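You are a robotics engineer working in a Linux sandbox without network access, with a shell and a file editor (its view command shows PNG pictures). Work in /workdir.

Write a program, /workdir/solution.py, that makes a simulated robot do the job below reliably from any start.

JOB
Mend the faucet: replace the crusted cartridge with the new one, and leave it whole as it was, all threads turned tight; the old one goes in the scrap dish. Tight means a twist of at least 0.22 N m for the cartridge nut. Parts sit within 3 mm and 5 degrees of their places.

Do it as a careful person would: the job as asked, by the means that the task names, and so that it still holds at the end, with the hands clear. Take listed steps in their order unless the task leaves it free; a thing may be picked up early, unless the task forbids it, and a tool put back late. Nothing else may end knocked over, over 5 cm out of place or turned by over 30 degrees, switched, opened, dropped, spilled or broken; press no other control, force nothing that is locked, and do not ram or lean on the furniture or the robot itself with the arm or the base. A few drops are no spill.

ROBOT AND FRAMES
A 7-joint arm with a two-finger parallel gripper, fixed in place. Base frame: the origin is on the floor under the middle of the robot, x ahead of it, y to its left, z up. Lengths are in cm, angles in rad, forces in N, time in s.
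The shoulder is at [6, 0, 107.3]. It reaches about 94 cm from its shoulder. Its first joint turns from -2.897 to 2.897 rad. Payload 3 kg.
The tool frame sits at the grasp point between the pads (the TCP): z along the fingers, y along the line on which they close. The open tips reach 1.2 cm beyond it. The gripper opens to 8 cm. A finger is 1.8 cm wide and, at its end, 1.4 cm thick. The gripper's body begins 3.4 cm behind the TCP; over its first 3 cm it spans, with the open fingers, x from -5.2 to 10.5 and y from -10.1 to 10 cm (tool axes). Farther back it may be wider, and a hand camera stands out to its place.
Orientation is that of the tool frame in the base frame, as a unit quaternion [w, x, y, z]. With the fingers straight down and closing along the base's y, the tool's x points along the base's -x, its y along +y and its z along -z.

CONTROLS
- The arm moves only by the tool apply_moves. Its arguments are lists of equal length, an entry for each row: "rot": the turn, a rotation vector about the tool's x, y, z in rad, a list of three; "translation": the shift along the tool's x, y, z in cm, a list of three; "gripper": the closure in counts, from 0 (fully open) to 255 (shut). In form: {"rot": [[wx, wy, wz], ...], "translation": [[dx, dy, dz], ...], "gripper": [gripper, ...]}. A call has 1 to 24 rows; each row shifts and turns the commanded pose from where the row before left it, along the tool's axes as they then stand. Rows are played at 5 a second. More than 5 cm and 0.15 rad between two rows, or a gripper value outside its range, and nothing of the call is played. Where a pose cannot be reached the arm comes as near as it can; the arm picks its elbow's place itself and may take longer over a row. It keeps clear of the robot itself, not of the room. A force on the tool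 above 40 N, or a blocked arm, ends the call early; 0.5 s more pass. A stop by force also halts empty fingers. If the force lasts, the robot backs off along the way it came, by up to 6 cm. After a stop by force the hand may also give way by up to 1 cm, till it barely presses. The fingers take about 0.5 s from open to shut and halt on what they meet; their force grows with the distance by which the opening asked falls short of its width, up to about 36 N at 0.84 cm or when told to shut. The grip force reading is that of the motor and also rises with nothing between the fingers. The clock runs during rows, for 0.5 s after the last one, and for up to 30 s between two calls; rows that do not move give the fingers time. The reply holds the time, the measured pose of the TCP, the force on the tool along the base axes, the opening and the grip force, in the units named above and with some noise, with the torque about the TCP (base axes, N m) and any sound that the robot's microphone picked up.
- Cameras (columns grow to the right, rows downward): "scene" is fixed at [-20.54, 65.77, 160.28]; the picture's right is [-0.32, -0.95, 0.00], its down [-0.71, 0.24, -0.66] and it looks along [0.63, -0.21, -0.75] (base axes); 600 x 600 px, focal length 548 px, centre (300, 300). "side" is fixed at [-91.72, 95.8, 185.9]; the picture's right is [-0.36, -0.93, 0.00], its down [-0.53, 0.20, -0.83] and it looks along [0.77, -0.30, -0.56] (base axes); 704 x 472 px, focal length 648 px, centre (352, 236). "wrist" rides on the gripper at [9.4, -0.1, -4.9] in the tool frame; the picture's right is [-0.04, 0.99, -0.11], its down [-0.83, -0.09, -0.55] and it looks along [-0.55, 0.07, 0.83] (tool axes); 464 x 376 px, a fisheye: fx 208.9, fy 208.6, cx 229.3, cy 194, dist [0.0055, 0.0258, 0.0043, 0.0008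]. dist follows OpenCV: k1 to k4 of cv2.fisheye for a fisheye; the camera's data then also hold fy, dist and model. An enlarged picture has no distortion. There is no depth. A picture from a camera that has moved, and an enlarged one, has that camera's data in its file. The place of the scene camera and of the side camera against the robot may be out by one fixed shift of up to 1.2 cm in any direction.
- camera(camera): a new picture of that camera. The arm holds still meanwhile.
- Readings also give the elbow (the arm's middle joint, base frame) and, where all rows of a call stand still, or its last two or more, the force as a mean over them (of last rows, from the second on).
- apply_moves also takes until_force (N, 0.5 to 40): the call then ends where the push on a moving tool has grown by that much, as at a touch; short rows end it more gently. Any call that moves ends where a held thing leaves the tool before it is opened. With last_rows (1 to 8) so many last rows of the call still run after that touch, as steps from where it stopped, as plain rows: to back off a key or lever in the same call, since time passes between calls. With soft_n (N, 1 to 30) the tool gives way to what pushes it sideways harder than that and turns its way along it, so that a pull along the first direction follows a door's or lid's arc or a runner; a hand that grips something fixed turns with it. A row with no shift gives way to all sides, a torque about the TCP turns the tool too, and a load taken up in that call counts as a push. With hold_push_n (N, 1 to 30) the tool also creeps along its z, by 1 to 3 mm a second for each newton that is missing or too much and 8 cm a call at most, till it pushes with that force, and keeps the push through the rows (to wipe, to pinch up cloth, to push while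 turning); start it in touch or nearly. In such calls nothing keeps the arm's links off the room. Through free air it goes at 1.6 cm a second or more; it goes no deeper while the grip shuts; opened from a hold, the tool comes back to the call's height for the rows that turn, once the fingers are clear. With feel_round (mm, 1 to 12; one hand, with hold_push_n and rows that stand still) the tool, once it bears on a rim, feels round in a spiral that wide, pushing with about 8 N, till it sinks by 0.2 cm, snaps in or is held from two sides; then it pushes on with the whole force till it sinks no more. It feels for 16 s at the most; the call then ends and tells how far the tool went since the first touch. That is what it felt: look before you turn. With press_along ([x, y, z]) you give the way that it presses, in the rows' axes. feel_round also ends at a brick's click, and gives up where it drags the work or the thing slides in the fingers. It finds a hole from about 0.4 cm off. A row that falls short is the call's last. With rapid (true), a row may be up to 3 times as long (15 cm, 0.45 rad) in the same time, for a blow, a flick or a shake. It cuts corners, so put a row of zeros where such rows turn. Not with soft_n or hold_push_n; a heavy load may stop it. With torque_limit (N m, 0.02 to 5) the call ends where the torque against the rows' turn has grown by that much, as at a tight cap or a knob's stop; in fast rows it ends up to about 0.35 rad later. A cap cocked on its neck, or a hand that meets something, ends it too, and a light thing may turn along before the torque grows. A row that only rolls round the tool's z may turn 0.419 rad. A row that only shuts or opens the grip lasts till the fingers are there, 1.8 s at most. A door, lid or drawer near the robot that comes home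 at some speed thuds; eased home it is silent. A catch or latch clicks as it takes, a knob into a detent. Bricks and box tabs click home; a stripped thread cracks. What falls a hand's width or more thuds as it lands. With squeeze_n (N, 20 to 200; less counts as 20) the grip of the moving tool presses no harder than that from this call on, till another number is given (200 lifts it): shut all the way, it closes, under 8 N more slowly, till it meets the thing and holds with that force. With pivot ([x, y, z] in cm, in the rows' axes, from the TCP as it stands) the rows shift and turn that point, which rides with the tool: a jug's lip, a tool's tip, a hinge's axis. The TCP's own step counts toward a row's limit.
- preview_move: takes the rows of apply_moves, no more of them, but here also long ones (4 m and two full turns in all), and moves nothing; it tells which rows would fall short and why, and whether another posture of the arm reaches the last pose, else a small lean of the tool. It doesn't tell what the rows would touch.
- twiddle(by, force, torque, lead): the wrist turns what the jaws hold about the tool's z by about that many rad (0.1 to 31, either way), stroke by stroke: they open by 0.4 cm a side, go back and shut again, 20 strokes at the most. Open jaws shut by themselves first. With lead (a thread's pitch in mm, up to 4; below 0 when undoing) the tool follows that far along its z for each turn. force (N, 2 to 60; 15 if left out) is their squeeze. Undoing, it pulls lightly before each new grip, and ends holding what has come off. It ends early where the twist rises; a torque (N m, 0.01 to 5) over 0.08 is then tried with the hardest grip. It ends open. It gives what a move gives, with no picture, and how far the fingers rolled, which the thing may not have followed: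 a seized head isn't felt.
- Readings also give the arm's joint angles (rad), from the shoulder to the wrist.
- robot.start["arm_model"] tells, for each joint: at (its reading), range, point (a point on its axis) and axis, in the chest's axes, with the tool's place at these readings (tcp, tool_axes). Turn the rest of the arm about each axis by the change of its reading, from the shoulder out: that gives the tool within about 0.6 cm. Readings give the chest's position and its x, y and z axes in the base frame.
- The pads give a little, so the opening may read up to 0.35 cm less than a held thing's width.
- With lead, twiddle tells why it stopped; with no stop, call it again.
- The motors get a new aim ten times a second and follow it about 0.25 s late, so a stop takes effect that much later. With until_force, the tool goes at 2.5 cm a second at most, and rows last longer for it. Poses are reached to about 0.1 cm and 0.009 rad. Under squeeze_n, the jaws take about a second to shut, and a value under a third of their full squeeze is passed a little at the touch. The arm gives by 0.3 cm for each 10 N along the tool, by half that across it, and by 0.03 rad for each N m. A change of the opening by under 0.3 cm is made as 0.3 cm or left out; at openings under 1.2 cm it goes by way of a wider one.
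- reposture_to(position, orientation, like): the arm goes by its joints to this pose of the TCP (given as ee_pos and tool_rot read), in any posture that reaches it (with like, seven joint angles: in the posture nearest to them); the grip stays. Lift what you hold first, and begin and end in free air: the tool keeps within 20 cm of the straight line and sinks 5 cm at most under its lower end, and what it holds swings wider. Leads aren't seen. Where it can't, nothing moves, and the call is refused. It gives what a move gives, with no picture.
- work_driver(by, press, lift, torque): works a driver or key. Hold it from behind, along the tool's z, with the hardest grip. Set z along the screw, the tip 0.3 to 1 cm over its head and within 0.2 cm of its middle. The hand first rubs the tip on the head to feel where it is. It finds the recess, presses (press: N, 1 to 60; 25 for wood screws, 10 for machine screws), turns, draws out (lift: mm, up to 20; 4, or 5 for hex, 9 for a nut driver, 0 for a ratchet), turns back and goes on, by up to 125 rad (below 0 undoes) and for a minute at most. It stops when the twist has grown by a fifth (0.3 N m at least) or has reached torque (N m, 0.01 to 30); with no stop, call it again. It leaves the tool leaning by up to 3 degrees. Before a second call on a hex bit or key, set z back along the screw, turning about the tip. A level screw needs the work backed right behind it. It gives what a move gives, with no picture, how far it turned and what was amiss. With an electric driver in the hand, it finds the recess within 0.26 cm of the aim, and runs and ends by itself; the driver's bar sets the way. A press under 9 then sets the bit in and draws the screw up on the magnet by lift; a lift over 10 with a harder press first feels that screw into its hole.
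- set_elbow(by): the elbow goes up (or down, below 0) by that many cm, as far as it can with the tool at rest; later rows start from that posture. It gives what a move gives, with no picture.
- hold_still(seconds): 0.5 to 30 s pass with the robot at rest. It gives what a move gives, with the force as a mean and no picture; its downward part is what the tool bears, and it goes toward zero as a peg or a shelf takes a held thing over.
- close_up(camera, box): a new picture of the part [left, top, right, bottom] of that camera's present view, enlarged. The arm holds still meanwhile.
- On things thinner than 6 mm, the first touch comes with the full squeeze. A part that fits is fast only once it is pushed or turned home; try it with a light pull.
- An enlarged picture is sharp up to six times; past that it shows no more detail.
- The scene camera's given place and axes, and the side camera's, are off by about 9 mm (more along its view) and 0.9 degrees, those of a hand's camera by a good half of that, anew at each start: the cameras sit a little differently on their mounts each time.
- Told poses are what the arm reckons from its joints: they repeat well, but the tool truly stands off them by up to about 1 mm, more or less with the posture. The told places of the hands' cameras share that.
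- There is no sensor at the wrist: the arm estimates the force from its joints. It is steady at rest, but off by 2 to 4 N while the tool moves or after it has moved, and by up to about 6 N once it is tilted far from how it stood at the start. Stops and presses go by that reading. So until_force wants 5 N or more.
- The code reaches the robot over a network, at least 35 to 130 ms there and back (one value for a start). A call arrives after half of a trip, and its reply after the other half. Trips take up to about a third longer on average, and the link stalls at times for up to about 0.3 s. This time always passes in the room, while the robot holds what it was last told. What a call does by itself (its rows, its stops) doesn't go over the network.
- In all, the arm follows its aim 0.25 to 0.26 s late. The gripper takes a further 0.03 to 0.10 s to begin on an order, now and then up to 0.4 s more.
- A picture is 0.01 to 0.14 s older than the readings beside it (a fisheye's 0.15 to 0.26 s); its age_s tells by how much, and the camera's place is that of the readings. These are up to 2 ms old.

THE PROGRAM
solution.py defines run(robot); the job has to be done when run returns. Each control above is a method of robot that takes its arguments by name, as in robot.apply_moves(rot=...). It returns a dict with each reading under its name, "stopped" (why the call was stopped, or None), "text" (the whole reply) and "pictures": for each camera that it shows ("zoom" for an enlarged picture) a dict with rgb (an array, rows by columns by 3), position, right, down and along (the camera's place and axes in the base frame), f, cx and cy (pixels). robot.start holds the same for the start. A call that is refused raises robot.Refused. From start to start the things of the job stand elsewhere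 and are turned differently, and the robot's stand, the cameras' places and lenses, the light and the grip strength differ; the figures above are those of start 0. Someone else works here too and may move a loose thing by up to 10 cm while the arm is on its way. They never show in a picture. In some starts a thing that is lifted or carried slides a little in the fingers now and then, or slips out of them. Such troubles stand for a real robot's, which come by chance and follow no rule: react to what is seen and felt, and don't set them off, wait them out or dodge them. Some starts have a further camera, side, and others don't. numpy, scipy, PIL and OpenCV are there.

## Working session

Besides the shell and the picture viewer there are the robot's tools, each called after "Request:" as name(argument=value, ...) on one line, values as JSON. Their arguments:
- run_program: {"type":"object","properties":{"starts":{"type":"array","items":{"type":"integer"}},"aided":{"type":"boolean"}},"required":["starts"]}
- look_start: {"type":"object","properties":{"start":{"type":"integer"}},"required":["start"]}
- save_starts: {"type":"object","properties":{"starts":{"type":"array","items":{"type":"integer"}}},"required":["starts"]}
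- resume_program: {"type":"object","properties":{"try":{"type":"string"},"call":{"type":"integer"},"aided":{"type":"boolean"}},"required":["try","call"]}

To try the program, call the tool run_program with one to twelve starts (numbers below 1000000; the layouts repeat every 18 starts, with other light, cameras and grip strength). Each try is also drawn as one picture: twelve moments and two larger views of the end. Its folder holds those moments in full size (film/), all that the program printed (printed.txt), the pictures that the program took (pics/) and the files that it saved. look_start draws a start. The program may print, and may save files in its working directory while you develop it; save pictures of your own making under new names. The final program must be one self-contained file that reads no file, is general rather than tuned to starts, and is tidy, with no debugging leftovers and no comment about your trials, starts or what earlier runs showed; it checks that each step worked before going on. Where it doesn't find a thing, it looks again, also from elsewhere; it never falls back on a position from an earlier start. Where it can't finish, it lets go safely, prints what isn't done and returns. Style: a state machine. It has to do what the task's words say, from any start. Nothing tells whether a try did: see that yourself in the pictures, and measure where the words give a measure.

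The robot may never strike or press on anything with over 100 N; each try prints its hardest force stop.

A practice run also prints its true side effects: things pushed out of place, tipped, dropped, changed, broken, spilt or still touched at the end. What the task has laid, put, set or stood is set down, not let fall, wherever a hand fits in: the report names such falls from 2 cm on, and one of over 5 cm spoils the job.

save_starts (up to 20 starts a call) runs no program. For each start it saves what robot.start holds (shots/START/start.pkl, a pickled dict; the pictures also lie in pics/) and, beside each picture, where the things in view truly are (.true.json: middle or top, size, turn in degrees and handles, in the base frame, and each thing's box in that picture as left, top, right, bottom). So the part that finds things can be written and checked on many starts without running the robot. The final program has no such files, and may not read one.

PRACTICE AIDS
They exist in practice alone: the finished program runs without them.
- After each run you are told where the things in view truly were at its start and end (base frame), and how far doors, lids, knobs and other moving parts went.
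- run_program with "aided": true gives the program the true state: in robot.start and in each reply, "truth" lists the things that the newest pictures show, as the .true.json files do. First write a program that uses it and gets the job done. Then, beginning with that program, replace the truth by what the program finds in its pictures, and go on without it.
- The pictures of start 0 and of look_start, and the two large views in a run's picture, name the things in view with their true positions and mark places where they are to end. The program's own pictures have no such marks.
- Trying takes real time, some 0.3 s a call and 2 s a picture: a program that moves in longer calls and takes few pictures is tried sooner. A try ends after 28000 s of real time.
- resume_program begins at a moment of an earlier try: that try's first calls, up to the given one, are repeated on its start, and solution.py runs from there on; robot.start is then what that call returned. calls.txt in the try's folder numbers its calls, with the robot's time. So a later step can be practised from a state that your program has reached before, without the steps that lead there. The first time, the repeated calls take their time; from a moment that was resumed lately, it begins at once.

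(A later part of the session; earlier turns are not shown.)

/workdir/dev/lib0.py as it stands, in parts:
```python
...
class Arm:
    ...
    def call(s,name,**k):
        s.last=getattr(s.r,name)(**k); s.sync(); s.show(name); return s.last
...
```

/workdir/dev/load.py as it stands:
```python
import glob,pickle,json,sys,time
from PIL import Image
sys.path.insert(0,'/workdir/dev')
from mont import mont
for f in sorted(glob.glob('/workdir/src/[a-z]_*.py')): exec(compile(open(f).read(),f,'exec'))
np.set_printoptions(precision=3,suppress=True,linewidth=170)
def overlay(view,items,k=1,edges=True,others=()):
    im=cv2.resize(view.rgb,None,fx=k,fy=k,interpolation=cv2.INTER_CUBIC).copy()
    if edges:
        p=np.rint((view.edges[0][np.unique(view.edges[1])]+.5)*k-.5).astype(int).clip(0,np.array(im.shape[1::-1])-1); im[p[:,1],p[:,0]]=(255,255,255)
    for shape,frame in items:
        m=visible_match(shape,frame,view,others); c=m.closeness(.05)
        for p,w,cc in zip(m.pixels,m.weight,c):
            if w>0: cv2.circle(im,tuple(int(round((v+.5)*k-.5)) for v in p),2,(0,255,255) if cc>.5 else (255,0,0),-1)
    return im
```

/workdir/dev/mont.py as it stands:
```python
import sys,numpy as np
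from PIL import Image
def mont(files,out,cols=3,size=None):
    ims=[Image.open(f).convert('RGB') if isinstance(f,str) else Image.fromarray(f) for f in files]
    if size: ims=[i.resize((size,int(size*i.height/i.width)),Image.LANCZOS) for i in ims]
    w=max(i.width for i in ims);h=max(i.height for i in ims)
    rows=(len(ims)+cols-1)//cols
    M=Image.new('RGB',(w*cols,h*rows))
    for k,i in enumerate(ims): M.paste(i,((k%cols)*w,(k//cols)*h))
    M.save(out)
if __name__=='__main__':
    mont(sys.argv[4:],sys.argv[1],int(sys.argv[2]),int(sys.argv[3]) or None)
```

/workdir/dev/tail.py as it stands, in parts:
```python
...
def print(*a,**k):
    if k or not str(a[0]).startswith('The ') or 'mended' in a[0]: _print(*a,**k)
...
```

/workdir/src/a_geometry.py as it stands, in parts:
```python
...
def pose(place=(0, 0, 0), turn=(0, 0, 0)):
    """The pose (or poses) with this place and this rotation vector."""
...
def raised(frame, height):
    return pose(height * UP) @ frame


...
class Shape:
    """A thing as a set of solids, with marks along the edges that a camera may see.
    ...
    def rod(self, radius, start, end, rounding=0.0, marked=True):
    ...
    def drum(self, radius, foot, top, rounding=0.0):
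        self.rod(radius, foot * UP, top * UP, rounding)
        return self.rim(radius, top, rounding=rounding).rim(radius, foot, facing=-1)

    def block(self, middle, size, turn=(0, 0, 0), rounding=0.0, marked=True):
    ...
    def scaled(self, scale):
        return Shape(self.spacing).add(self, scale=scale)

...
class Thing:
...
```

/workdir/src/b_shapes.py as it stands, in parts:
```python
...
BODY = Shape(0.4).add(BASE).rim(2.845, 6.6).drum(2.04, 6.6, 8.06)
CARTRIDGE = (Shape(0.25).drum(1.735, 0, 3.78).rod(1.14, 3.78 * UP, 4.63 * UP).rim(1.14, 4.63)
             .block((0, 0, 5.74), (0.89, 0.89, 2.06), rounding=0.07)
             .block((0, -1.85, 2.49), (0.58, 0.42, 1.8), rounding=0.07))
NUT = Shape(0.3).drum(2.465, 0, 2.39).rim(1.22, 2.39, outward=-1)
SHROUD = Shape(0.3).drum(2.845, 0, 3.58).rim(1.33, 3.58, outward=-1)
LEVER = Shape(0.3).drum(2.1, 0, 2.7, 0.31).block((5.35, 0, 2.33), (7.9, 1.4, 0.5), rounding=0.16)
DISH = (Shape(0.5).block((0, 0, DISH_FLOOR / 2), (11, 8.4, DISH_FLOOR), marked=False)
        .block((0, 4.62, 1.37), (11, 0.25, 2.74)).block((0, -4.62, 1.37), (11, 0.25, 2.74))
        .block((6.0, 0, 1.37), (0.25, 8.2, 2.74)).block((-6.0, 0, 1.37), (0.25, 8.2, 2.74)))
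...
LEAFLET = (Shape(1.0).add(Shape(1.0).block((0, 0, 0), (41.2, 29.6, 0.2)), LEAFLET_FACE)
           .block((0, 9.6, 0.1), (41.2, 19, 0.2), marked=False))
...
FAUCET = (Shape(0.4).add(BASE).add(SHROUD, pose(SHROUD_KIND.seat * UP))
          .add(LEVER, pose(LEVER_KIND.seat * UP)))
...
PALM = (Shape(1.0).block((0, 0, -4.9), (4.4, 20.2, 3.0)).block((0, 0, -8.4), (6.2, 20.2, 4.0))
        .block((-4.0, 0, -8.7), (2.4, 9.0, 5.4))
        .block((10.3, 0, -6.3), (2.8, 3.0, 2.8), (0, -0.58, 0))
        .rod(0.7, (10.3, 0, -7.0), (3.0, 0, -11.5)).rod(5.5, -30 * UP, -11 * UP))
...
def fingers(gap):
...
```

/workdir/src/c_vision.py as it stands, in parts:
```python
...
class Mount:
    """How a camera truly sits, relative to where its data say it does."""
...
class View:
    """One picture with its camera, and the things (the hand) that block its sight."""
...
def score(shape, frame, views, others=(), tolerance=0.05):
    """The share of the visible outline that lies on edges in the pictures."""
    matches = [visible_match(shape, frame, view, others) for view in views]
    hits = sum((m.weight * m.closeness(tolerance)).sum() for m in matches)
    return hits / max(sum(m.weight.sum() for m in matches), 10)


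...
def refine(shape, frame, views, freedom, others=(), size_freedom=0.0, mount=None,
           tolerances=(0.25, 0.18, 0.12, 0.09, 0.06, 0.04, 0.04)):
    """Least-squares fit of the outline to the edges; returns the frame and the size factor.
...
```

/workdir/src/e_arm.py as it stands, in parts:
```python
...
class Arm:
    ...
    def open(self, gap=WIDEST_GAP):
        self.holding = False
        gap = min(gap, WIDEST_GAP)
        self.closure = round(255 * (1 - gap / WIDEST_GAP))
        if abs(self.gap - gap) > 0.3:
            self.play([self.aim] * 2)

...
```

```bash
cd /workdir && cut -c1-210 runs/020_start16/log.txt; tail -22 runs/020_start16/calls.txt | cut -c1-400
```

```text
SURVEY n=0
    search<find_faucet pic0 b=0.68 (35.95,44.29,74.66) y-49.1 t0.0 n=9000 0.6s 
      1 apply_m t=1.9 n=2  p=[15.64, 53.19, 114.71] F=[-1.6, -2.3, -2.9] gap=8.01 j7=1.391   
      2 apply_m t=4.9 n=11  p=[46.16, 32.5, 114.7] F=[-0.2, -0.4, -1.0] gap=8.01 j7=0.047   
      5 apply_m t=7.6 n=4  p=[33.65, 41.06, 114.63] F=[0.8, -2.0, -3.4] gap=8.01 j7=0.044   
      8 apply_m t=10.1 n=4  p=[21.26, 49.37, 114.64] F=[0.5, -2.1, -1.1] gap=8.01 j7=0.009   
    search<find_faucet pic3 b=0.63 (34.58,45.87,73.61) y-46.8 t0.0 n=9000 2.2s 
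    search<find_leaflet pic3 b=0.89 (55.71,49.88,73.61) y-68.4 t0.0 n=1500 1.2s 
MEASURE n=10
      11 apply_m t=18.4 n=15  p=[36.73, 44.67, 114.65] F=[-1.2, 1.1, -0.1] gap=8.01 j7=1.288   
      12 apply_m t=20.6 n=8  p=[36.72, 44.8, 99.26] F=[-2.2, -1.6, 0.9] gap=8.01 j7=1.157   
      13 apply_m t=23.5 n=10 {'until_force': 10} p=[36.74, 44.83, 93.22] F=[-0.9, -1.9, 1.0] gap=8.01 j7=1.093   
      16 apply_m t=25.5 n=1  p=[36.73, 44.85, 93.35] F=[-0.7, -1.6, 0.5] gap=8.01 j7=1.094   
      17 apply_m t=28.2 n=11  p=[33.0, 44.78, 93.37] F=[0.3, -1.1, -0.9] gap=8.01 j7=0.585   
      18 apply_m t=29.0 n=1 {'until_force': 10} p=[33.12, 44.66, 93.37] F=[-1.0, 0.0, -0.4] gap=8.01 j7=0.581   
      21 apply_m t=33.0 n=11  p=[34.0, 48.87, 93.31] F=[-0.2, -2.4, 0.3] gap=8.01 j7=-0.541   
      22 apply_m t=33.8 n=1 {'until_force': 10} p=[33.86, 48.92, 93.0] F=[0.0, -3.2, 0.4] gap=8.01 j7=-0.536   
      25 apply_m t=35.8 n=1  p=[33.82, 48.89, 93.4] F=[0.3, -2.6, -1.6] gap=8.01 j7=-0.538   
      26 apply_m t=39.0 n=12  p=[36.52, 45.51, 93.37] F=[-2.9, -1.0, -0.6] gap=8.01 j7=-2.176   
      27 apply_m t=39.7 n=1 {'until_force': 10} p=[36.53, 45.52, 93.36] F=[-3.0, -0.9, -0.7] gap=8.01 j7=-2.175   
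      30 apply_m t=43.7 n=11  p=[33.13, 43.95, 93.37] F=[-1.3, 0.6, 0.4] gap=8.01 j7=-2.983   
      31 apply_m t=44.4 n=1 {'until_force': 10} p=[33.24, 43.92, 93.28] F=[-1.7, -0.2, 1.2] gap=8.01 j7=-3.007   
    search<find_leaflet pic8 b=0.88 (55.58,50.34,73.89) y-68.4 t0.0 n=1500 1.1s 
    search<find_dish pic8 b=0.56 (61.76,20.61,73.89) y112.9 t0.0 n=720 1.1s 
  MEASURED (34.59,46.23,73.89) y-47.5 t0.0 size 0.973 lever 11.29 [0.08 0.17 0.02] TRUE (34.60,46.20,80.1) y-48.0 t0 [62.2, 20.0, 73.9] [11.6, 4.2, 2.8] [84.0, 86.8] 
  leaflet (64.42,53.83,73.89) y-68.4 t0.0 TRUE (64.60,53.90,73.5) y-68.0 t0 
  dish (61.76,20.61,73.89) y112.9 t0.0 new (31.09,74.23,73.89) y0.0 t0.0 TRUE (31.40,75.40,73.5) y-117.0 t0
NEXT_STEP n=33 lever (34.59,46.23,84.09) y-47.5 t0.0 TRUE (34.62,46.25,84.0) y-48.0 t0
APPROACH n=33 lever (34.59,46.23,84.09) y-47.5 t0.0 TRUE (34.62,46.25,84.0) y-48.0 t0
      34 apply_m t=52.5 n=14  p=[34.65, 46.24, 93.29] F=[-1.9, -2.9, -1.2] gap=8.01 j7=-1.278   
      35 apply_m t=54.9 n=8 {'until_force': 10} p=[34.61, 46.17, 88.86] F=[-0.2, -0.7, -0.1] gap=8.01 j7=-1.255   
    search<confirm pic9 b=0.84 (34.59,46.23,83.94) y-47.1 t0.0 n=4 0.2s TRUE (34.62,46.25,84.0) y-48.0 t0
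      38 apply_m t=57.4 n=2  p=[34.6, 46.16, 88.86] F=[-0.2, -0.6, -0.2] gap=6.49 j7=-1.255   
      39 apply_m t=58.2 n=1  p=[34.58, 46.19, 88.76] F=[-0.6, -0.9, 0.6] gap=6.49 j7=-1.26   
      40 apply_m t=60.5 n=9 {'until_force': 8} p=[34.56, 46.22, 85.55] F=[-1.7, -0.8, 0.0] gap=6.49 j7=-1.265   
      41 apply_m t=61.3 n=1  p=[34.55, 46.21, 85.57] F=[-1.5, -0.8, -0.3] gap=6.49 j7=-1.248   
      42 apply_m t=62.1 n=1  p=[34.55, 46.21, 85.56] F=[-1.5, -0.8, -0.3] gap=6.49 j7=-1.248   
      43 apply_m t=62.9 n=1  p=[34.69, 46.3, 85.54] F=[-1.5, -1.4, -1.1] gap=6.49 j7=-1.258   
GRIP n=43 lever (34.59,46.23,83.94) y-47.1 t0.0 TRUE (34.62,46.25,84.0) y-48.0 t0
      44 apply_m t=64.8 n=3 {'squeeze_n': 28} p=[34.63, 46.21, 85.54] F=[-2.6, -3.9, 0.5] gap=4.18 j7=-1.26   
LIFT n=44 lever (34.59,46.23,83.94) y-47.1 t0.0 TRUE (34.62,46.25,84.0) y-48.0 t0
      45 apply_m t=67.6 n=11  p=[34.69, 46.31, 87.17] F=[-2.3, -2.0, -1.5] gap=4.18 j7=-1.267 pop  
      46 apply_m t=68.8 n=3  p=[34.71, 46.28, 88.59] F=[-1.2, -2.0, -4.2] gap=4.18 j7=-1.271   
    search<inspect_grip pic10 b=0.71 (34.77,46.26,86.99) y-48.2 t0.4 n=4 0.1s TRUE (34.72,46.35,87.0) y-48.0 t0
    search<inspect_grip pic10 b=0.71 (34.72,46.25,86.94) y-48.5 t1.6 n=16 0.1s TRUE (34.72,46.35,87.0) y-48.0 t0
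PARK n=48 lever (34.77,46.26,86.99) y-48.2 t0.4 TRUE (34.72,46.35,87.0) y-48.0 t0
      49 apply_m t=71.2 n=2  p=[34.66, 46.27, 90.55] F=[0.3, -0.3, -1.6] gap=4.18 j7=-1.278   
      50 apply_m t=73.8 n=10  p=[17.14, 51.33, 90.65] F=[0.0, -0.8, -1.7] gap=4.18 j7=-0.702   
      51 apply_m t=75.2 n=4  p=[17.07, 51.28, 83.43] F=[1.6, -0.3, -0.5] gap=4.18 j7=-0.641   
      52 apply_m t=78.2 n=10 {'until_force': 10} p=[17.02, 51.24, 77.5] F=[-0.3, -0.3, -2.3] gap=4.18 j7=-0.597   
      53 apply_m t=82.5 n=20 {'until_force': 6} p=[17.06, 51.22, 75.08] F=[-1.0, -0.9, 0.0] gap=4.18 j7=-0.583   stopped in row 19: the force on the tool changed by as much as was ask
RELEASE n=53 lever (17.11,51.17,73.89) y-61.3 t0.2 TRUE (17.01,51.24,73.5) y-61.0 t0
      54 apply_m t=83.7 n=2  p=[17.06, 51.22, 75.08] F=[-0.7, -0.6, -0.5] gap=6.49 j7=-0.581   
      55 apply_m t=85.4 n=6  p=[17.0, 51.17, 80.24] F=[1.0, -0.9, -3.0] gap=6.49 j7=-0.607   
      56 apply_m t=86.6 n=2  p=[17.01, 51.17, 80.23] F=[1.0, -0.8, -2.9] gap=7.99 j7=-0.607   
    search<confirm pic11 b=0.56 (17.26,50.89,73.89) y-61.1 t0.2 n=4 0.2s TRUE (17.01,51.24,73.5) y-61.0 t0
VERIFY n=58 lever (17.26,50.89,73.89) y-61.1 t0.2 TRUE (17.01,51.24,73.5) y-61.0 t0
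NEXT_STEP n=58 shroud (34.59,46.23,80.32) y-47.5 t0.0 TRUE (34.60,46.20,80.1) y-48.0 t0
APPROACH n=58 shroud (34.59,46.23,80.32) y-47.5 t0.0 TRUE (34.60,46.20,80.1) y-48.0 t0
      59 apply_m t=94.9 n=4  p=[16.98, 51.23, 90.33] F=[0.1, -2.9, 1.4] gap=7.99 j7=-0.677   
      60 apply_m t=98.1 n=13  p=[34.48, 46.25, 90.35] F=[-1.5, 1.1, -0.3] gap=7.99 j7=0.178   
      61 apply_m t=100.4 n=7 {'until_force': 10} p=[34.55, 46.16, 86.26] F=[-0.4, -3.8, -0.2] gap=7.99 j7=0.173   
    search<confirm pic12 b=0.72 (34.59,46.23,79.96) y-47.5 t0.0 n=4 0.2s TRUE (34.60,46.20,80.1) y-48.0 t0
      64 apply_m t=102.5 n=1  p=[34.64, 46.31, 85.94] F=[-0.1, -3.1, -0.5] gap=7.99 j7=0.173   
      65 apply_m t=105.1 n=10 {'until_force': 8} p=[34.61, 46.19, 82.25] F=[0.0, -0.2, -0.5] gap=7.99 j7=0.168   
      66 apply_m t=105.9 n=1  p=[34.59, 46.22, 82.24] F=[1.7, -1.5, 1.5] gap=7.99 j7=0.162   
      67 apply_m t=106.7 n=1  p=[34.65, 46.27, 82.21] F=[0.4, -0.7, 2.8] gap=7.99 j7=0.168   
      68 apply_m t=107.4 n=1  p=[34.6, 46.24, 82.21] F=[1.7, -0.8, 1.8] gap=7.99 j7=0.168   
GRIP n=68 shroud (34.59,46.23,79.96) y-47.5 t0.0 TRUE (34.60,46.20,80.1) y-48.0 t0
      69 apply_m t=109.4 n=3 {'squeeze_n': 28} p=[34.6, 46.2, 82.14] F=[2.1, -3.3, 2.2] gap=5.68 j7=0.169   
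LIFT n=69 shroud (34.59,46.23,79.96) y-47.5 t0.0 TRUE (34.60,46.20,80.1) y-48.0 t0
      70 apply_m t=112.2 n=11  p=[34.48, 46.22, 83.65] F=[-0.6, -2.1, -3.4] gap=5.68 j7=0.175 pop  
      71 apply_m t=114.6 n=9  p=[34.54, 46.25, 89.09] F=[-1.7, -3.7, -4.1] gap=5.7 j7=0.187   
    search<inspect_grip pic13 b=0.88 (34.49,46.25,86.91) y-47.7 t0.0 n=4 0.1s TRUE (34.50,46.30,87.1) y-48.0 t0
    search<inspect_grip pic13 b=0.90 (34.47,46.23,86.95) y-47.7 t0.2 n=16 0.1s TRUE (34.50,46.30,87.1) y-48.0 t0
PARK n=73 shroud (34.49,46.25,86.91) y-47.7 t0.0 TRUE (34.50,46.30,87.1) y-48.0 t0
      74 apply_m t=117.0 n=2  p=[34.53, 46.25, 91.12] F=[-0.5, -3.5, -3.3] gap=5.7 j7=0.192   
      75 apply_m t=120.4 n=14  p=[19.56, 63.85, 90.96] F=[-0.3, -0.6, -0.3] gap=5.7 j7=-0.71   
      76 apply_m t=121.2 n=1  p=[19.54, 63.82, 91.16] F=[-1.3, -2.2, -0.3] gap=5.7 j7=-0.719   
      77 apply_m t=122.6 n=4  p=[19.57, 63.71, 84.19] F=[-2.7, -0.3, -0.9] gap=5.7 j7=-0.663   
      78 apply_m t=125.5 n=10 {'until_force': 10} p=[19.6, 63.68, 78.13] F=[0.1, -1.5, -1.1] gap=5.7 j7=-0.627   
      79 apply_m t=130.1 n=20 {'until_force': 6} p=[19.6, 63.66, 75.56] F=[-1.1, 0.9, 1.0] gap=5.7 j7=-0.613   stopped in row 20: the force on the tool changed by as much as was ask
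RELEASE n=79 shroud (19.61,63.60,73.89) y50.2 t0.2 TRUE (19.60,63.70,73.5) y50.0 t0
      80 apply_m t=131.2 n=2  p=[19.6, 63.66, 75.56] F=[-1.0, 1.0, 1.0] gap=7.89 j7=-0.613   
      81 apply_m t=133.0 n=6  p=[19.61, 63.67, 81.35] F=[0.5, 1.4, -2.5] gap=7.89 j7=-0.644   
    search<confirm pic14 b=0.59 (19.69,63.61,73.89) y50.2 t0.2 n=4 0.2s TRUE (19.60,63.70,73.5) y50.0 t0
VERIFY n=83 shroud (19.69,63.61,73.89) y50.2 t0.2 TRUE (19.60,63.70,73.5) y50.0 t0
NEXT_STEP n=83 cartridge nut (34.59,46.23,81.02) y-47.5 t0.0 TRUE (34.60,46.20,80.9) y-163.0 t0
APPROACH n=83 cartridge nut (34.59,46.23,81.02) y-47.5 t0.0 TRUE (34.60,46.20,80.9) y-163.0 t0
      84 apply_m t=138.7 n=3  p=[19.64, 63.64, 89.77] F=[-0.7, 0.2, -0.9] gap=7.89 j7=-0.702   
      85 apply_m t=141.8 n=13  p=[34.52, 46.36, 89.79] F=[0.2, 0.5, 0.2] gap=7.89 j7=0.089   
      86 apply_m t=144.0 n=7 {'until_force': 10} p=[34.69, 46.17, 85.82] F=[0.0, -0.8, -2.0] gap=7.89 j7=0.075   
    search<confirm pic15 b=0.88 (34.59,46.23,80.72) y-47.5 t0.0 n=4 0.2s TRUE (34.60,46.20,80.9) y-163.0 t0
      89 apply_m t=146.5 n=2  p=[34.68, 46.16, 85.83] F=[0.0, -0.8, -2.0] gap=7.29 j7=0.075   
      90 apply_m t=147.3 n=1  p=[34.57, 46.18, 85.49] F=[-0.2, -0.9, -1.0] gap=7.29 j7=0.082   
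      91 apply_m t=149.5 n=8 {'until_force': 8} p=[34.64, 46.3, 82.45] F=[-2.0, -1.8, -0.5] gap=7.29 j7=0.075   
      92 apply_m t=150.2 n=1  p=[34.5, 46.21, 82.44] F=[-1.4, -1.6, -0.9] gap=7.29 j7=0.075   
      93 apply_m t=151.0 n=1  p=[34.62, 46.18, 82.41] F=[-1.1, -2.5, 0.1] gap=7.29 j7=0.082   
      94 apply_m t=151.8 n=1  p=[34.6, 46.27, 82.43] F=[0.0, -2.3, -0.7] gap=7.29 j7=0.077   
GRIP n=94 cartridge nut (34.59,46.23,80.72) y-47.5 t0.0 TRUE (34.60,46.20,80.9) y-163.0 t0
      95 apply_m t=153.8 n=3 {'squeeze_n': 28} p=[34.63, 46.24, 82.42] F=[-0.2, -2.2, 0.4] gap=5.05 j7=0.077   
UNSCREW n=95 cartridge nut (34.59,46.23,80.72) y-47.5 t0.0 TRUE (34.60,46.20,80.9) y-163.0 t0
      96 twiddle t=207.2 n=0 {'by': -28, 'lead': -1.5, 'force': 30} p=[35.33, 46.95, 84.33] F=[-1.2, 1.5, -2.4] gap=3.47 j7=-1.049  -4.084 the grip shut on nothing
      97 twiddle t=209.3 n=0 {'by': -28, 'lead': -1.5, 'force': 50, 'torque': 1.0} p=[35.33, 46.95, 84.34] F=[-1.5, 1.3, -2.4] gap=3.45 j7=-1.045   the jaws are shut, and hold nothing
      98 twiddle t=211.4 n=0 {'by': -28, 'lead': -1.5, 'force': 50, 'torque': 1.0} p=[35.33, 46.94, 84.35] F=[-1.6, 1.0, -2.3] gap=3.45 j7=-1.042   the jaws are shut, and hold nothing
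  !! Trouble("it doesn't come off its thread")
SEEK n=98 cartridge nut (34.59,46.23,80.72) y-47.5 t0.0 TRUE (34.60,46.20,81.0) y82.0 t0
      99 apply_m t=212.9 n=5  p=[35.26, 47.0, 87.29] F=[-0.8, 1.3, -3.6] gap=3.47 j7=-1.056   
      100 apply_m t=214.3 n=2  p=[35.26, 46.98, 87.29] F=[-0.2, 0.1, -2.9] gap=7.96 j7=-1.056   
  !! Trouble('it is not to be seen')
GIVE_UP n=100 cartridge nut (34.59,46.23,80.72) y-47.5 t0.0 TRUE (34.60,46.20,81.0) y82.0 t0
WITHDRAW n=100 cartridge nut (34.59,46.23,80.72) y-47.5 t0.0 TRUE (34.60,46.20,81.0) y82.0 t0
      101 apply_m t=217.7 n=10  p=[35.26, 46.99, 105.84] F=[-0.2, -0.8, -3.4] gap=7.96 j7=-1.136   
80 131.2 s apply_moves
81 133.0 s apply_moves
82 134.1 s hold_still
83 134.1 s close_up
84 138.7 s apply_moves
85 141.8 s apply_moves
86 144.0 s apply_moves
87 145.1 s hold_still
88 145.2 s close_up
89 146.5 s apply_moves
90 147.3 s apply_moves
91 149.5 s apply_moves
92 150.2 s apply_moves
93 151.0 s apply_moves
94 151.8 s apply_moves
95 153.8 s apply_moves
96 207.2 s twiddle
97 209.3 s twiddle
98 211.4 s twiddle
99 212.9 s apply_moves
100 214.3 s apply_moves
101 217.7 s apply_moves
```

View /workdir/runs/020_start16/film.png

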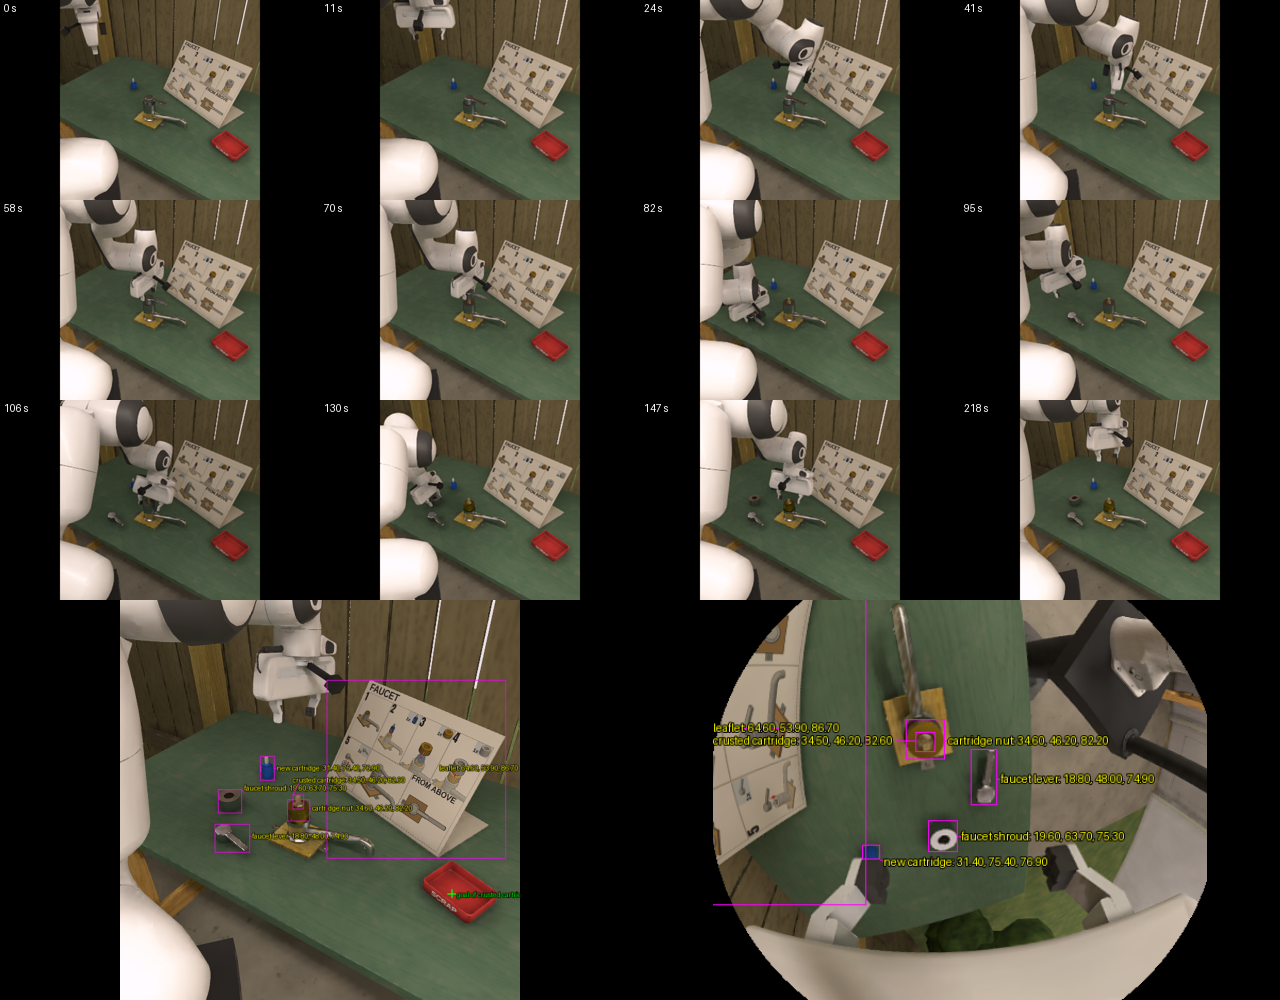

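```bash
cd /workdir && grep -h -i -B1 "twiddle" runs/00[6-9]*/printed.txt runs/01[0-6]*/printed.txt | cut -c1-420; grep -h "thread\|twist" runs/014*/printed.txt | cut -c1-200
```

```text
[mv] n=28 t=61.1 p=[34.63, 46.13, 82.55] yaw=41.9 z=[0.001 0.003] F=[-1.7, -1.3, -0.4] Mz=0.03 gap=7.99 gf=0.0 stop=  ('ridge nut', [34.6, 46.2, 82.1], -163.0, 0)
[twiddle] n=29 t=85.2 p=[34.61, 46.23, 82.66] yaw=-153.8 z=[0.001 0.004] F=[-1.6, -2.0, -1.3] Mz=-0.12 gap=6.43 gf=0.1 stop= ['mean force: [-1.58, -1.96, -1.25]', 'fingers rolled: -6.004', 'strokes: 3'] ('ridge nut', [34.6, 46.2, 82.3], -178.0, 0)
[twiddle] n=30 t=117.4 p=[34.67, 46.24, 82.85] yaw=-170.0 z=[-0.007  0.013] F=[-0.7, -2.4, -1.0] Mz=0.03 gap=6.43 gf=0.0 stop= ['mean force: [-0.69, -2.44, -1.04]', 'fingers rolled: -6.004', 'strokes: 3'] ('ridge nut', [34.6, 46.2, 82.4], 166.0, 0)
[twiddle] n=31 t=136.5 p=[34.67, 46.11, 83.45] yaw=-69.8 z=[-0.011  0.012] F=[-1.1, -1.1, -3.0] Mz=0.0 gap=5.02 gf=26.6 stop=it has come off its thread and is still held ['fingers rolled: -4.887', 'strokes: 3', 'stopped: it has come off its thread and is still held'] ('ridge nut', [34.6, 46.2, 83.0], 86.0, 2)
--
[mv] n=19 t=249.5 p=[34.63, 46.22, 82.97] yaw=127.8 z=[0.004 0.003] F=[-2.0, -0.8, -1.0] Mz=0.24 gap=5.05 gf=22.0 stop=stopped in row 13: the force on the tool changed by as much   ('ridge nut', [34.6, 46.2, 82.4], -111.0, 0)
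[twiddle] n=20 t=291.1 p=[34.63, 46.22, 82.75] yaw=-20.0 z=[-0.001 -0.006] F=[2.2, 0.4, -1.2] Mz=-0.09 gap=6.44 gf=0.1 stop= ['mean force: [1.77, 0.13, -1.51]', 'fingers rolled: 12.008', 'strokes: 5'] ('ridge nut', [34.6, 46.2, 82.2], -78.0, 0)
[twiddle] n=21 t=327.0 p=[34.62, 46.23, 82.69] yaw=33.8 z=[-0.008 -0.007] F=[-0.6, -1.4, -1.1] Mz=-0.02 gap=6.49 gf=0.0 stop=the twist at the wrist rose to the torque asked for ['mean force: [-0.68, -1.5, -1.19]', 'fingers rolled: 6.021', 'strokes: 4', 'stopped: the twist at the wrist rose to the torque asked for'] ('ridge nut', [34.6, 46.2, 82.0], -72.0, 0)
--
     cartridge nut [[20.8, 52.5, 88.3], [4.8, 4.8, 2.3], -17.0, 0, [87.2, 89.5]]
[twiddle] n=3 t=279.4 p=[20.8, 52.5, 88.65] yaw=173.8 z=[-0.002  0.006] F=[-0.9, -0.5, -0.2] Mz=0.15 gap=0.0 gf=0.2 stop=the grip shut on nothing ['mean force: [-0.93, -0.49, -0.15]', 'fingers rolled: 1.047', 'strokes: 1', 'stopped: the grip shut on nothing'] ('ridge nut', [20.8, 52.5, 81.8], -78.0, 0)
--
     cartridge nut [[20.8, 52.5, 81.8], [4.8, 4.8, 2.3], -17.0, 0, [80.7, 83.0]]
[twiddle] n=3 t=292.8 p=[20.76, 52.52, 82.3] yaw=69.8 z=[ 0.002 -0.01 ] F=[-1.1, 1.3, 0.0] Mz=0.06 gap=7.14 gf=0.2 stop= ['mean force: [-1.1, 1.29, -0.18]', 'fingers rolled: 6.004', 'strokes: 4'] ('ridge nut', [20.8, 52.5, 81.7], -4.0, 0)
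[twiddle] n=4 t=322.7 p=[20.77, 52.54, 82.2] yaw=85.9 z=[-0.    -0.011] F=[0.1, 0.5, -0.8] Mz=0.15 gap=7.03 gf=0.1 stop= ['mean force: [0.07, 0.42, -0.74]', 'fingers rolled: 6.004', 'strokes: 4'] ('ridge nut', [20.8, 52.5, 81.6], 12.0, 0)
[twiddle] n=5 t=353.5 p=[20.76, 52.52, 82.11] yaw=101.8 z=[ 0.006 -0.018] F=[-0.3, 0.5, 0.1] Mz=0.09 gap=7.03 gf=0.1 stop= ['mean force: [-0.16, 0.38, 0.11]', 'fingers rolled: 6.004', 'strokes: 4'] ('ridge nut', [20.8, 52.5, 81.4], 27.0, 0)
[twiddle] n=6 t=370.1 p=[20.79, 52.57, 82.03] yaw=11.1 z=[-0.004 -0.004] F=[-0.8, 0.4, -0.6] Mz=0.13 gap=7.03 gf=0.1 stop=the twist at the wrist rose to the torque asked for ['mean force: [-0.68, 0.31, -0.66]', 'fingers rolled: 1.972', 'strokes: 3', 'stopped: the twist at the wrist rose to the torque asked for'] ('ridge nut', [20.8, 52.5, 81.4], -123.0, 0)
 heard pop 1.2; heard pop 0.5;35 115.4 [38.43, 50.77, 82.48] it has come off its thread and is still held -13.614
 rest 10.8  rest 8.4 94 291.2 [38.36, 50.83, 81.9] the twist at the wrist rose to the torque asked for 16.965
 heard pop -1.2;35 116.4 [48.27, 56.43, 84.13] it has come off its thread and is still held -13.265
 heard pop -1.1; heard pop 0.1;35 134.5 [20.81, 52.51, 82.88] it has come off its thread and is still held -16.93
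 heard pop -0.9; heard pop -0.8;35 132.2 [37.22, 60.7, 82.77] it has come off its thread and is still held -15.882
 heard pop -0.2; heard pop -0.3;35 118.3 [34.65, 62.26, 83.82] it has come off its thread and is still held -13.439
 rest 11.4  rest 8.9 94 297.8 [34.64, 62.26, 82.97] the twist at the wrist rose to the torque asked for 15.429
```

```bash
cd /workdir && cat > dev/e3.py <<'EOF'
def run(robot):
    a=Arm(robot); a.watch=('nut',)
    for i in range(5):
        r=a.call('twiddle',by=-4,force=30,lead=-1.5)
        if r['stopped']: break
EOF
cat dev/lib0.py dev/e3.py > solution.py
```

```text
(no output)
```

Request:
resume_program(try="020_start16", call=95, aided=true)

```text
start 16: the program ran to its end; ended at 196 s after 2 calls; force stops 0; side effects: none; picture: runs/021_start16/film.png
truly, at the start (base frame, cm): new cartridge middle [31.4, 75.4, 76.9], turned -117.0 degrees; faucet shroud middle [34.6, 46.2, 81.9], turned -48.0 degrees; faucet lever middle [37.1, 43.5, 85.4], turned -48.0 degrees; faucet scrap top [62.2, 20.0, 73.9], turned -68.0 degrees
truly, at the end (base frame, cm): new cartridge middle [31.4, 75.4, 76.9], turned -117.0 degrees; cartridge nut middle [34.6, 46.2, 82.2], turned 108.0 degrees; faucet shroud middle [19.6, 63.7, 75.3], turned 50.0 degrees; faucet lever middle [18.8, 48.0, 74.9], turned -61.0 degrees; crusted cartridge middle [34.5, 46.0, 82.6], turned -43.0 degrees; faucet scrap top [62.2, 20.0, 73.9], turned -68.0 degrees; leaflet middle [64.6, 53.9, 86.7], turned -68.0 degrees; scrap dish middle [62.2, 20.0, 74.9], turned -68.0 degrees
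[twiddle] n=2 t=172.9 p=[34.93, 46.72, 83.45] yaw=-77.4 z=[-0.257 -0.33 ] F=[0.5, -3.3, -2.8] Mz=-0.25 gap=6.39 gf=0.0 stop= ['mean force: [0.3, -3.31, -2.69]', 'fingers rolled: -3.997', 'strokes: 3']
[twiddle] n=3 t=196.0 p=[35.52, 47.02, 84.49] yaw=79.7 z=[-0.254 -0.318] F=[-1.0, 1.3, -0.4] Mz=0.13 gap=6.58 gf=0.0 stop=it turns too hard, or the strokes slip, at about 0.37 N m ['mean force: [0.0, 3.44, 0.62]', 'fingers rolled: -0.436', 'strokes: 2', 'stopped: it turns too hard, or the strokes slip, at about 0.37 N m']
```

Request:
resume_program(try="020_start16", call=94, aided=true)

```text
start 16: the program ran to its end; ended at 196 s after 2 calls; force stops 1, the hardest at 40 N; side effects: faucet nut is still touched; picture: runs/022_start16/film.png
truly, at the start (base frame, cm): new cartridge middle [31.4, 75.4, 76.9], turned -117.0 degrees; faucet shroud middle [34.6, 46.2, 81.9], turned -48.0 degrees; faucet lever middle [37.1, 43.5, 85.4], turned -48.0 degrees; faucet scrap top [62.2, 20.0, 73.9], turned -68.0 degrees
truly, at the end (base frame, cm): new cartridge middle [31.4, 75.4, 76.9], turned -117.0 degrees; cartridge nut middle [34.6, 46.2, 82.2], turned 105.0 degrees; faucet shroud middle [19.6, 63.7, 75.3], turned 50.0 degrees; faucet lever middle [18.8, 48.0, 74.9], turned -61.0 degrees; crusted cartridge middle [34.5, 46.1, 82.6], turned -42.0 degrees; faucet scrap top [62.2, 20.0, 73.9], turned -68.0 degrees; leaflet middle [64.6, 53.9, 86.7], turned -68.0 degrees; scrap dish middle [62.2, 20.0, 74.9], turned -68.0 degrees
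[twiddle] n=2 t=171.9 p=[34.92, 46.68, 83.26] yaw=-77.8 z=[-0.257 -0.328] F=[0.3, 0.7, -0.8] Mz=-0.01 gap=6.43 gf=0.0 stop= ['mean force: [0.43, 0.4, -0.66]', 'fingers rolled: -3.997', 'strokes: 3']
[twiddle] n=3 t=196.2 p=[35.66, 47.38, 84.92] yaw=80.5 z=[-0.253 -0.318] F=[0.5, -1.0, 0.2] Mz=-0.12 gap=3.42 gf=0.2 stop=the force on the tool passed its limit at 40 N (the readings ['mean force: [0.03, 10.44, 6.07]', 'stopped: the force on the tool passed its limit at 40 N (the readings are from after the stop); the commanded pose is now the measured one', 'fingers rolled: -0.489', 'strokes: 2']
```

```bash
cd /workdir && cat >> dev/load.py <<'EOF'
class Rec:
    def __init__(s,run):
        s.R=pickle.load(open(f'/workdir/runs/{run}/rec.pkl','rb')); s.mount=Mount(); s.c={}
        s.fits=[r for r in s.R if r[0]=='fit']; s.ids=[i for i,r in enumerate(s.R) if r[0]=='view' and r[2] is not None]
        s.mount.error=s.fits[-1][7]; s.size=s.fits[-1][6]
    def view(s,i):
        if i not in s.c:
            _,p,h,t=s.R[i]; p=dict(p); p['rgb']=cv2.imdecode(p['rgb'],1)
            v=s.c[i]=View(p,s.mount if h else None,[Thing('p',PALM,h[0]),Thing('f',fingers(h[1]),h[0])] if h else ()); v.truth=t; v.tool=h and h[0]
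        return s.c[i]
    def pic(s,n): return s.view(s.ids[n-1])
    def shape(s,name):
        for k,v in (('lever',LEVER),('shroud',SHROUD),('nut',NUT),('cartridge',CARTRIDGE),('body',BODY)):
            if k in name: return v.scaled(s.size)
        return DISH if 'dish' in name else LEAFLET
    def things(s,fit,but=None): return [Thing(k,s.shape(k),f) for k,f in fit[5].items() if k!=but]
EOF
cat > dev/t2.py <<'EOF'
exec(open('/workdir/dev/load.py').read())
r=Rec('020_start16'); V=[r.pic(i) for i in range(4,9)]
F=r.fits[1][4][1]; r.mount.error=pose(); size=.97
for it in range(4):
    F,k=refine(FAUCET.scaled(size),F,V,(1,1,1,0,0,.05),size_freedom=.03,mount=r.mount,tolerances=np.geomspace(.6 if it==0 else .2,.04,14)); size*=k
    print(F[:3,3],size,r.mount.error[:3,3],score(FAUCET.scaled(size),F,V))
ims=[overlay(v,[(FAUCET.scaled(size),F)]) for v in V[:4]]
F=pose((34.593,46.241,73.5),(0,0,math.radians(-47.8))); r.mount.error=pose((.134,.159,-.342),(-.003,.002,.001))
F,k=refine(FAUCET,F,V,(1,1,0,0,0,.05),mount=r.mount,tolerances=np.geomspace(.2,.04,14)); print(F[:3,3],r.mount.error[:3,3],score(FAUCET,F,V))
mont(ims+[overlay(v,[(FAUCET,F)]) for v in V[:4]],'dev/a.png',4)
EOF
time python3 dev/t2.py
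```

```text
[34.59  46.23  73.889] 0.9733662100367217 [0.076 0.167 0.018] 0.7319457691881057
[34.589 46.23  73.885] 0.9736853634191345 [0.073 0.167 0.012] 0.7308359297346729
[34.589 46.231 73.88 ] 0.9740629472157281 [0.073 0.168 0.006] 0.730849319563102
[34.589 46.231 73.875] 0.9744327007759334 [ 0.073  0.168 -0.   ] 0.730788906041844
[34.589 46.244 73.5  ] [ 0.07   0.139 -0.384] 0.719544831963245
real	0m3.919s
user	0m3.359s
sys	0m0.255s
```

View /workdir/dev/a.png

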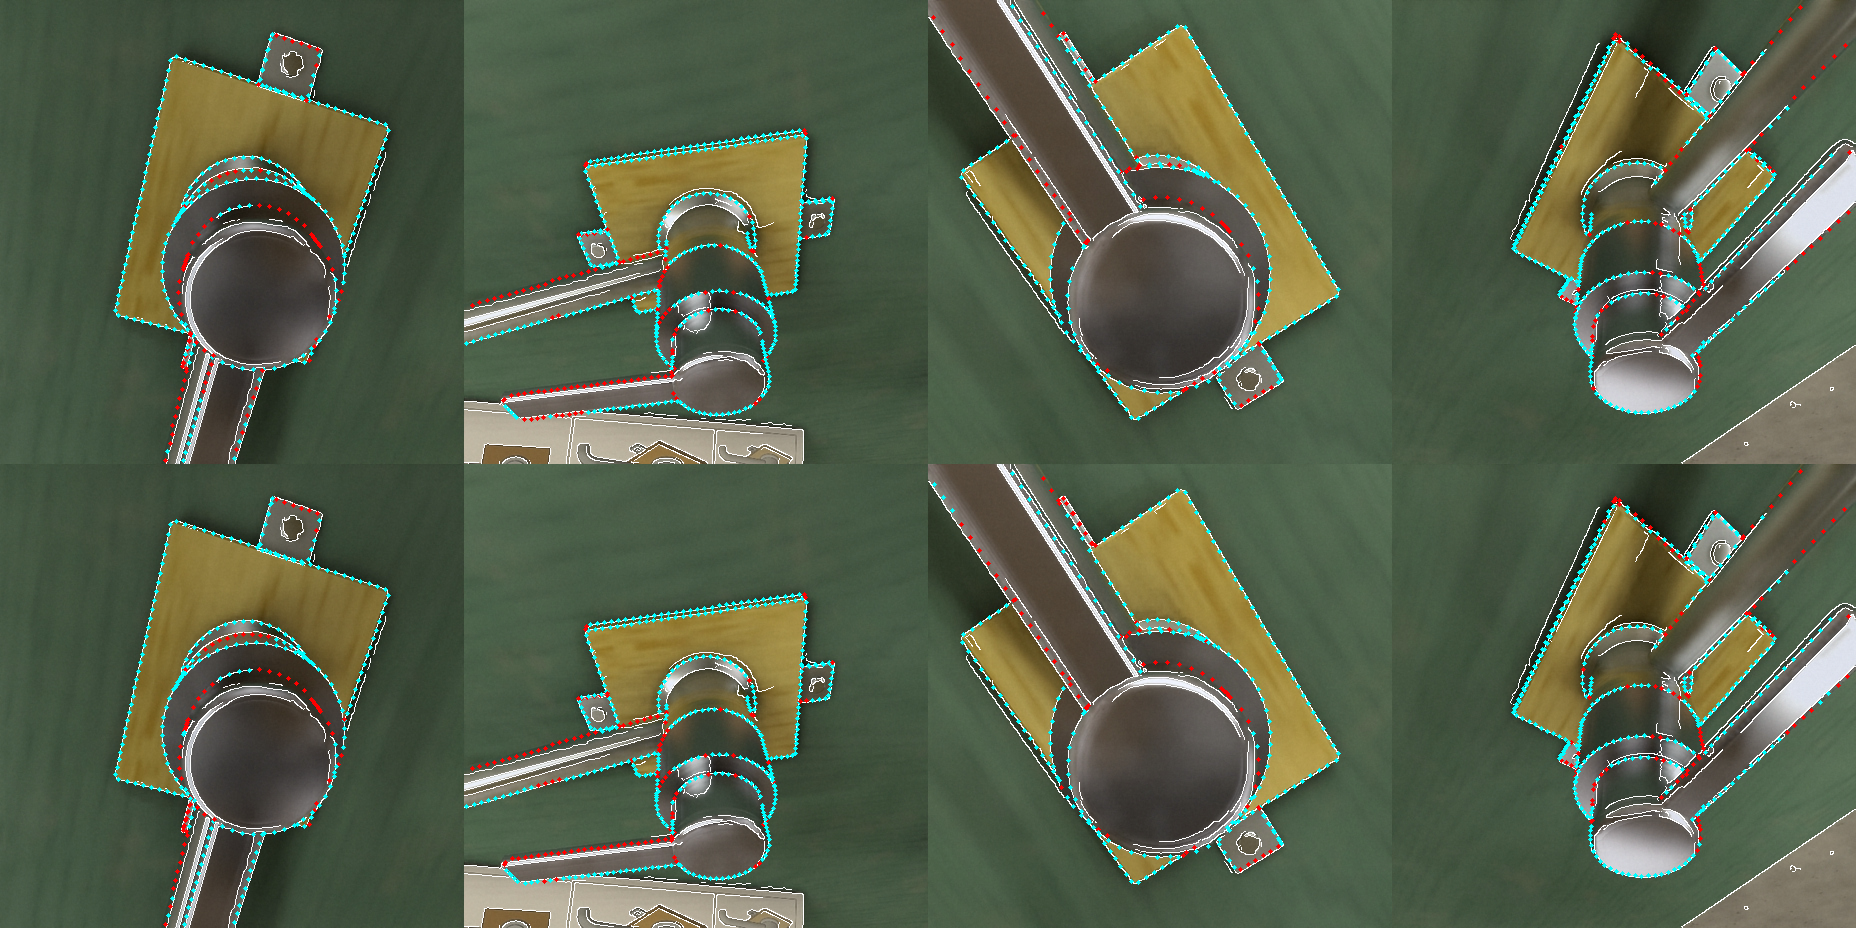

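```bash
cd /workdir && cat > dev/t3.py <<'EOF'
exec(open('/workdir/dev/load.py').read())
r=Rec('020_start16'); V=[r.pic(i) for i in range(1,10)]
F=pose((34.593,46.241,73.5),(0,0,math.radians(-47.8))); r.mount.error=pose((.134,.159,-.342),(-.003,.002,.001))
F,k=refine(FAUCET,F,V,(1,1,0,0,0,.05),mount=r.mount,tolerances=np.geomspace(.2,.04,14)); print(F[:3,3],r.mount.error[:3,3],score(FAUCET,F,V))
def descend(fn,d,steps):
    for step,tol in steps:
        best=fn(d,tol)
        for i in range(len(d)):
            for sg in (1,-1):
                for n in range(3):
                    e=list(d); e[i]+=sg*step; s=fn(e,tol)
                    if s>best+1e-3: best,d=s,e
                    else: break
    print(np.round(d,2).tolist(),best); return d
def lever(d): return Shape(.3).drum(d[0],0,d[1],d[2]).block(((d[3]+1.5)/2,0,d[4]),(d[3]-1.5,d[5],d[6]),(0,-d[7]/4,0),rounding=d[8])
def spout(d): return Shape(.3).rod(d[0],(2.6,0,d[1]),(9,0,d[2])).rod(d[3],(9,0,d[2]),(16,0,d[4]))
st=((.1,.1),(.06,.06),(.04,.04),(.03,.04),(.02,.03),(.01,.025))
L=raised(F,10.48)
dl=descend(lambda d,t:score(lever(d),L,V,tolerance=t),[2.1,2.7,.31,9.45,2.4,1.4,.5,.1,.16],st)
oth=[Thing('',lever(dl),L),Thing('',SHROUD,raised(F,6.61))]
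ds=descend(lambda d,t:score(spout(d),F,V,oth,tolerance=t),[1,3.5,5.3,.92,7],((.2,.15),)+st)
mont([overlay(v,[(lever(dl),L),(spout(ds),F)]) for v in V[1:9]],'dev/a.png',4)
G,k=refine(FAUCET,F,V[:8],(1,1,1,0,0,.05),size_freedom=.03,mount=r.mount,tolerances=np.geomspace(.3,.04,14)); print(G[:3,3],k,r.mount.error[:3,3])
EOF
time python3 dev/t3.py
```

```text
[34.584 46.233 73.5  ] [ 0.089  0.116 -0.427] 0.6686097279165718
[2.1, 2.78, 0.37, 9.45, 2.23, 1.56, 0.4, -0.06, 0.11] 0.6135827830849824
[0.84, 3.82, 5.4, 0.82, 7.3] 0.5835708508519802
[34.585 46.234 73.5  ] 1.0031009765342969 [ 0.092  0.128 -0.496]
real	0m5.391s
user	0m5.060s
sys	0m0.238s
```

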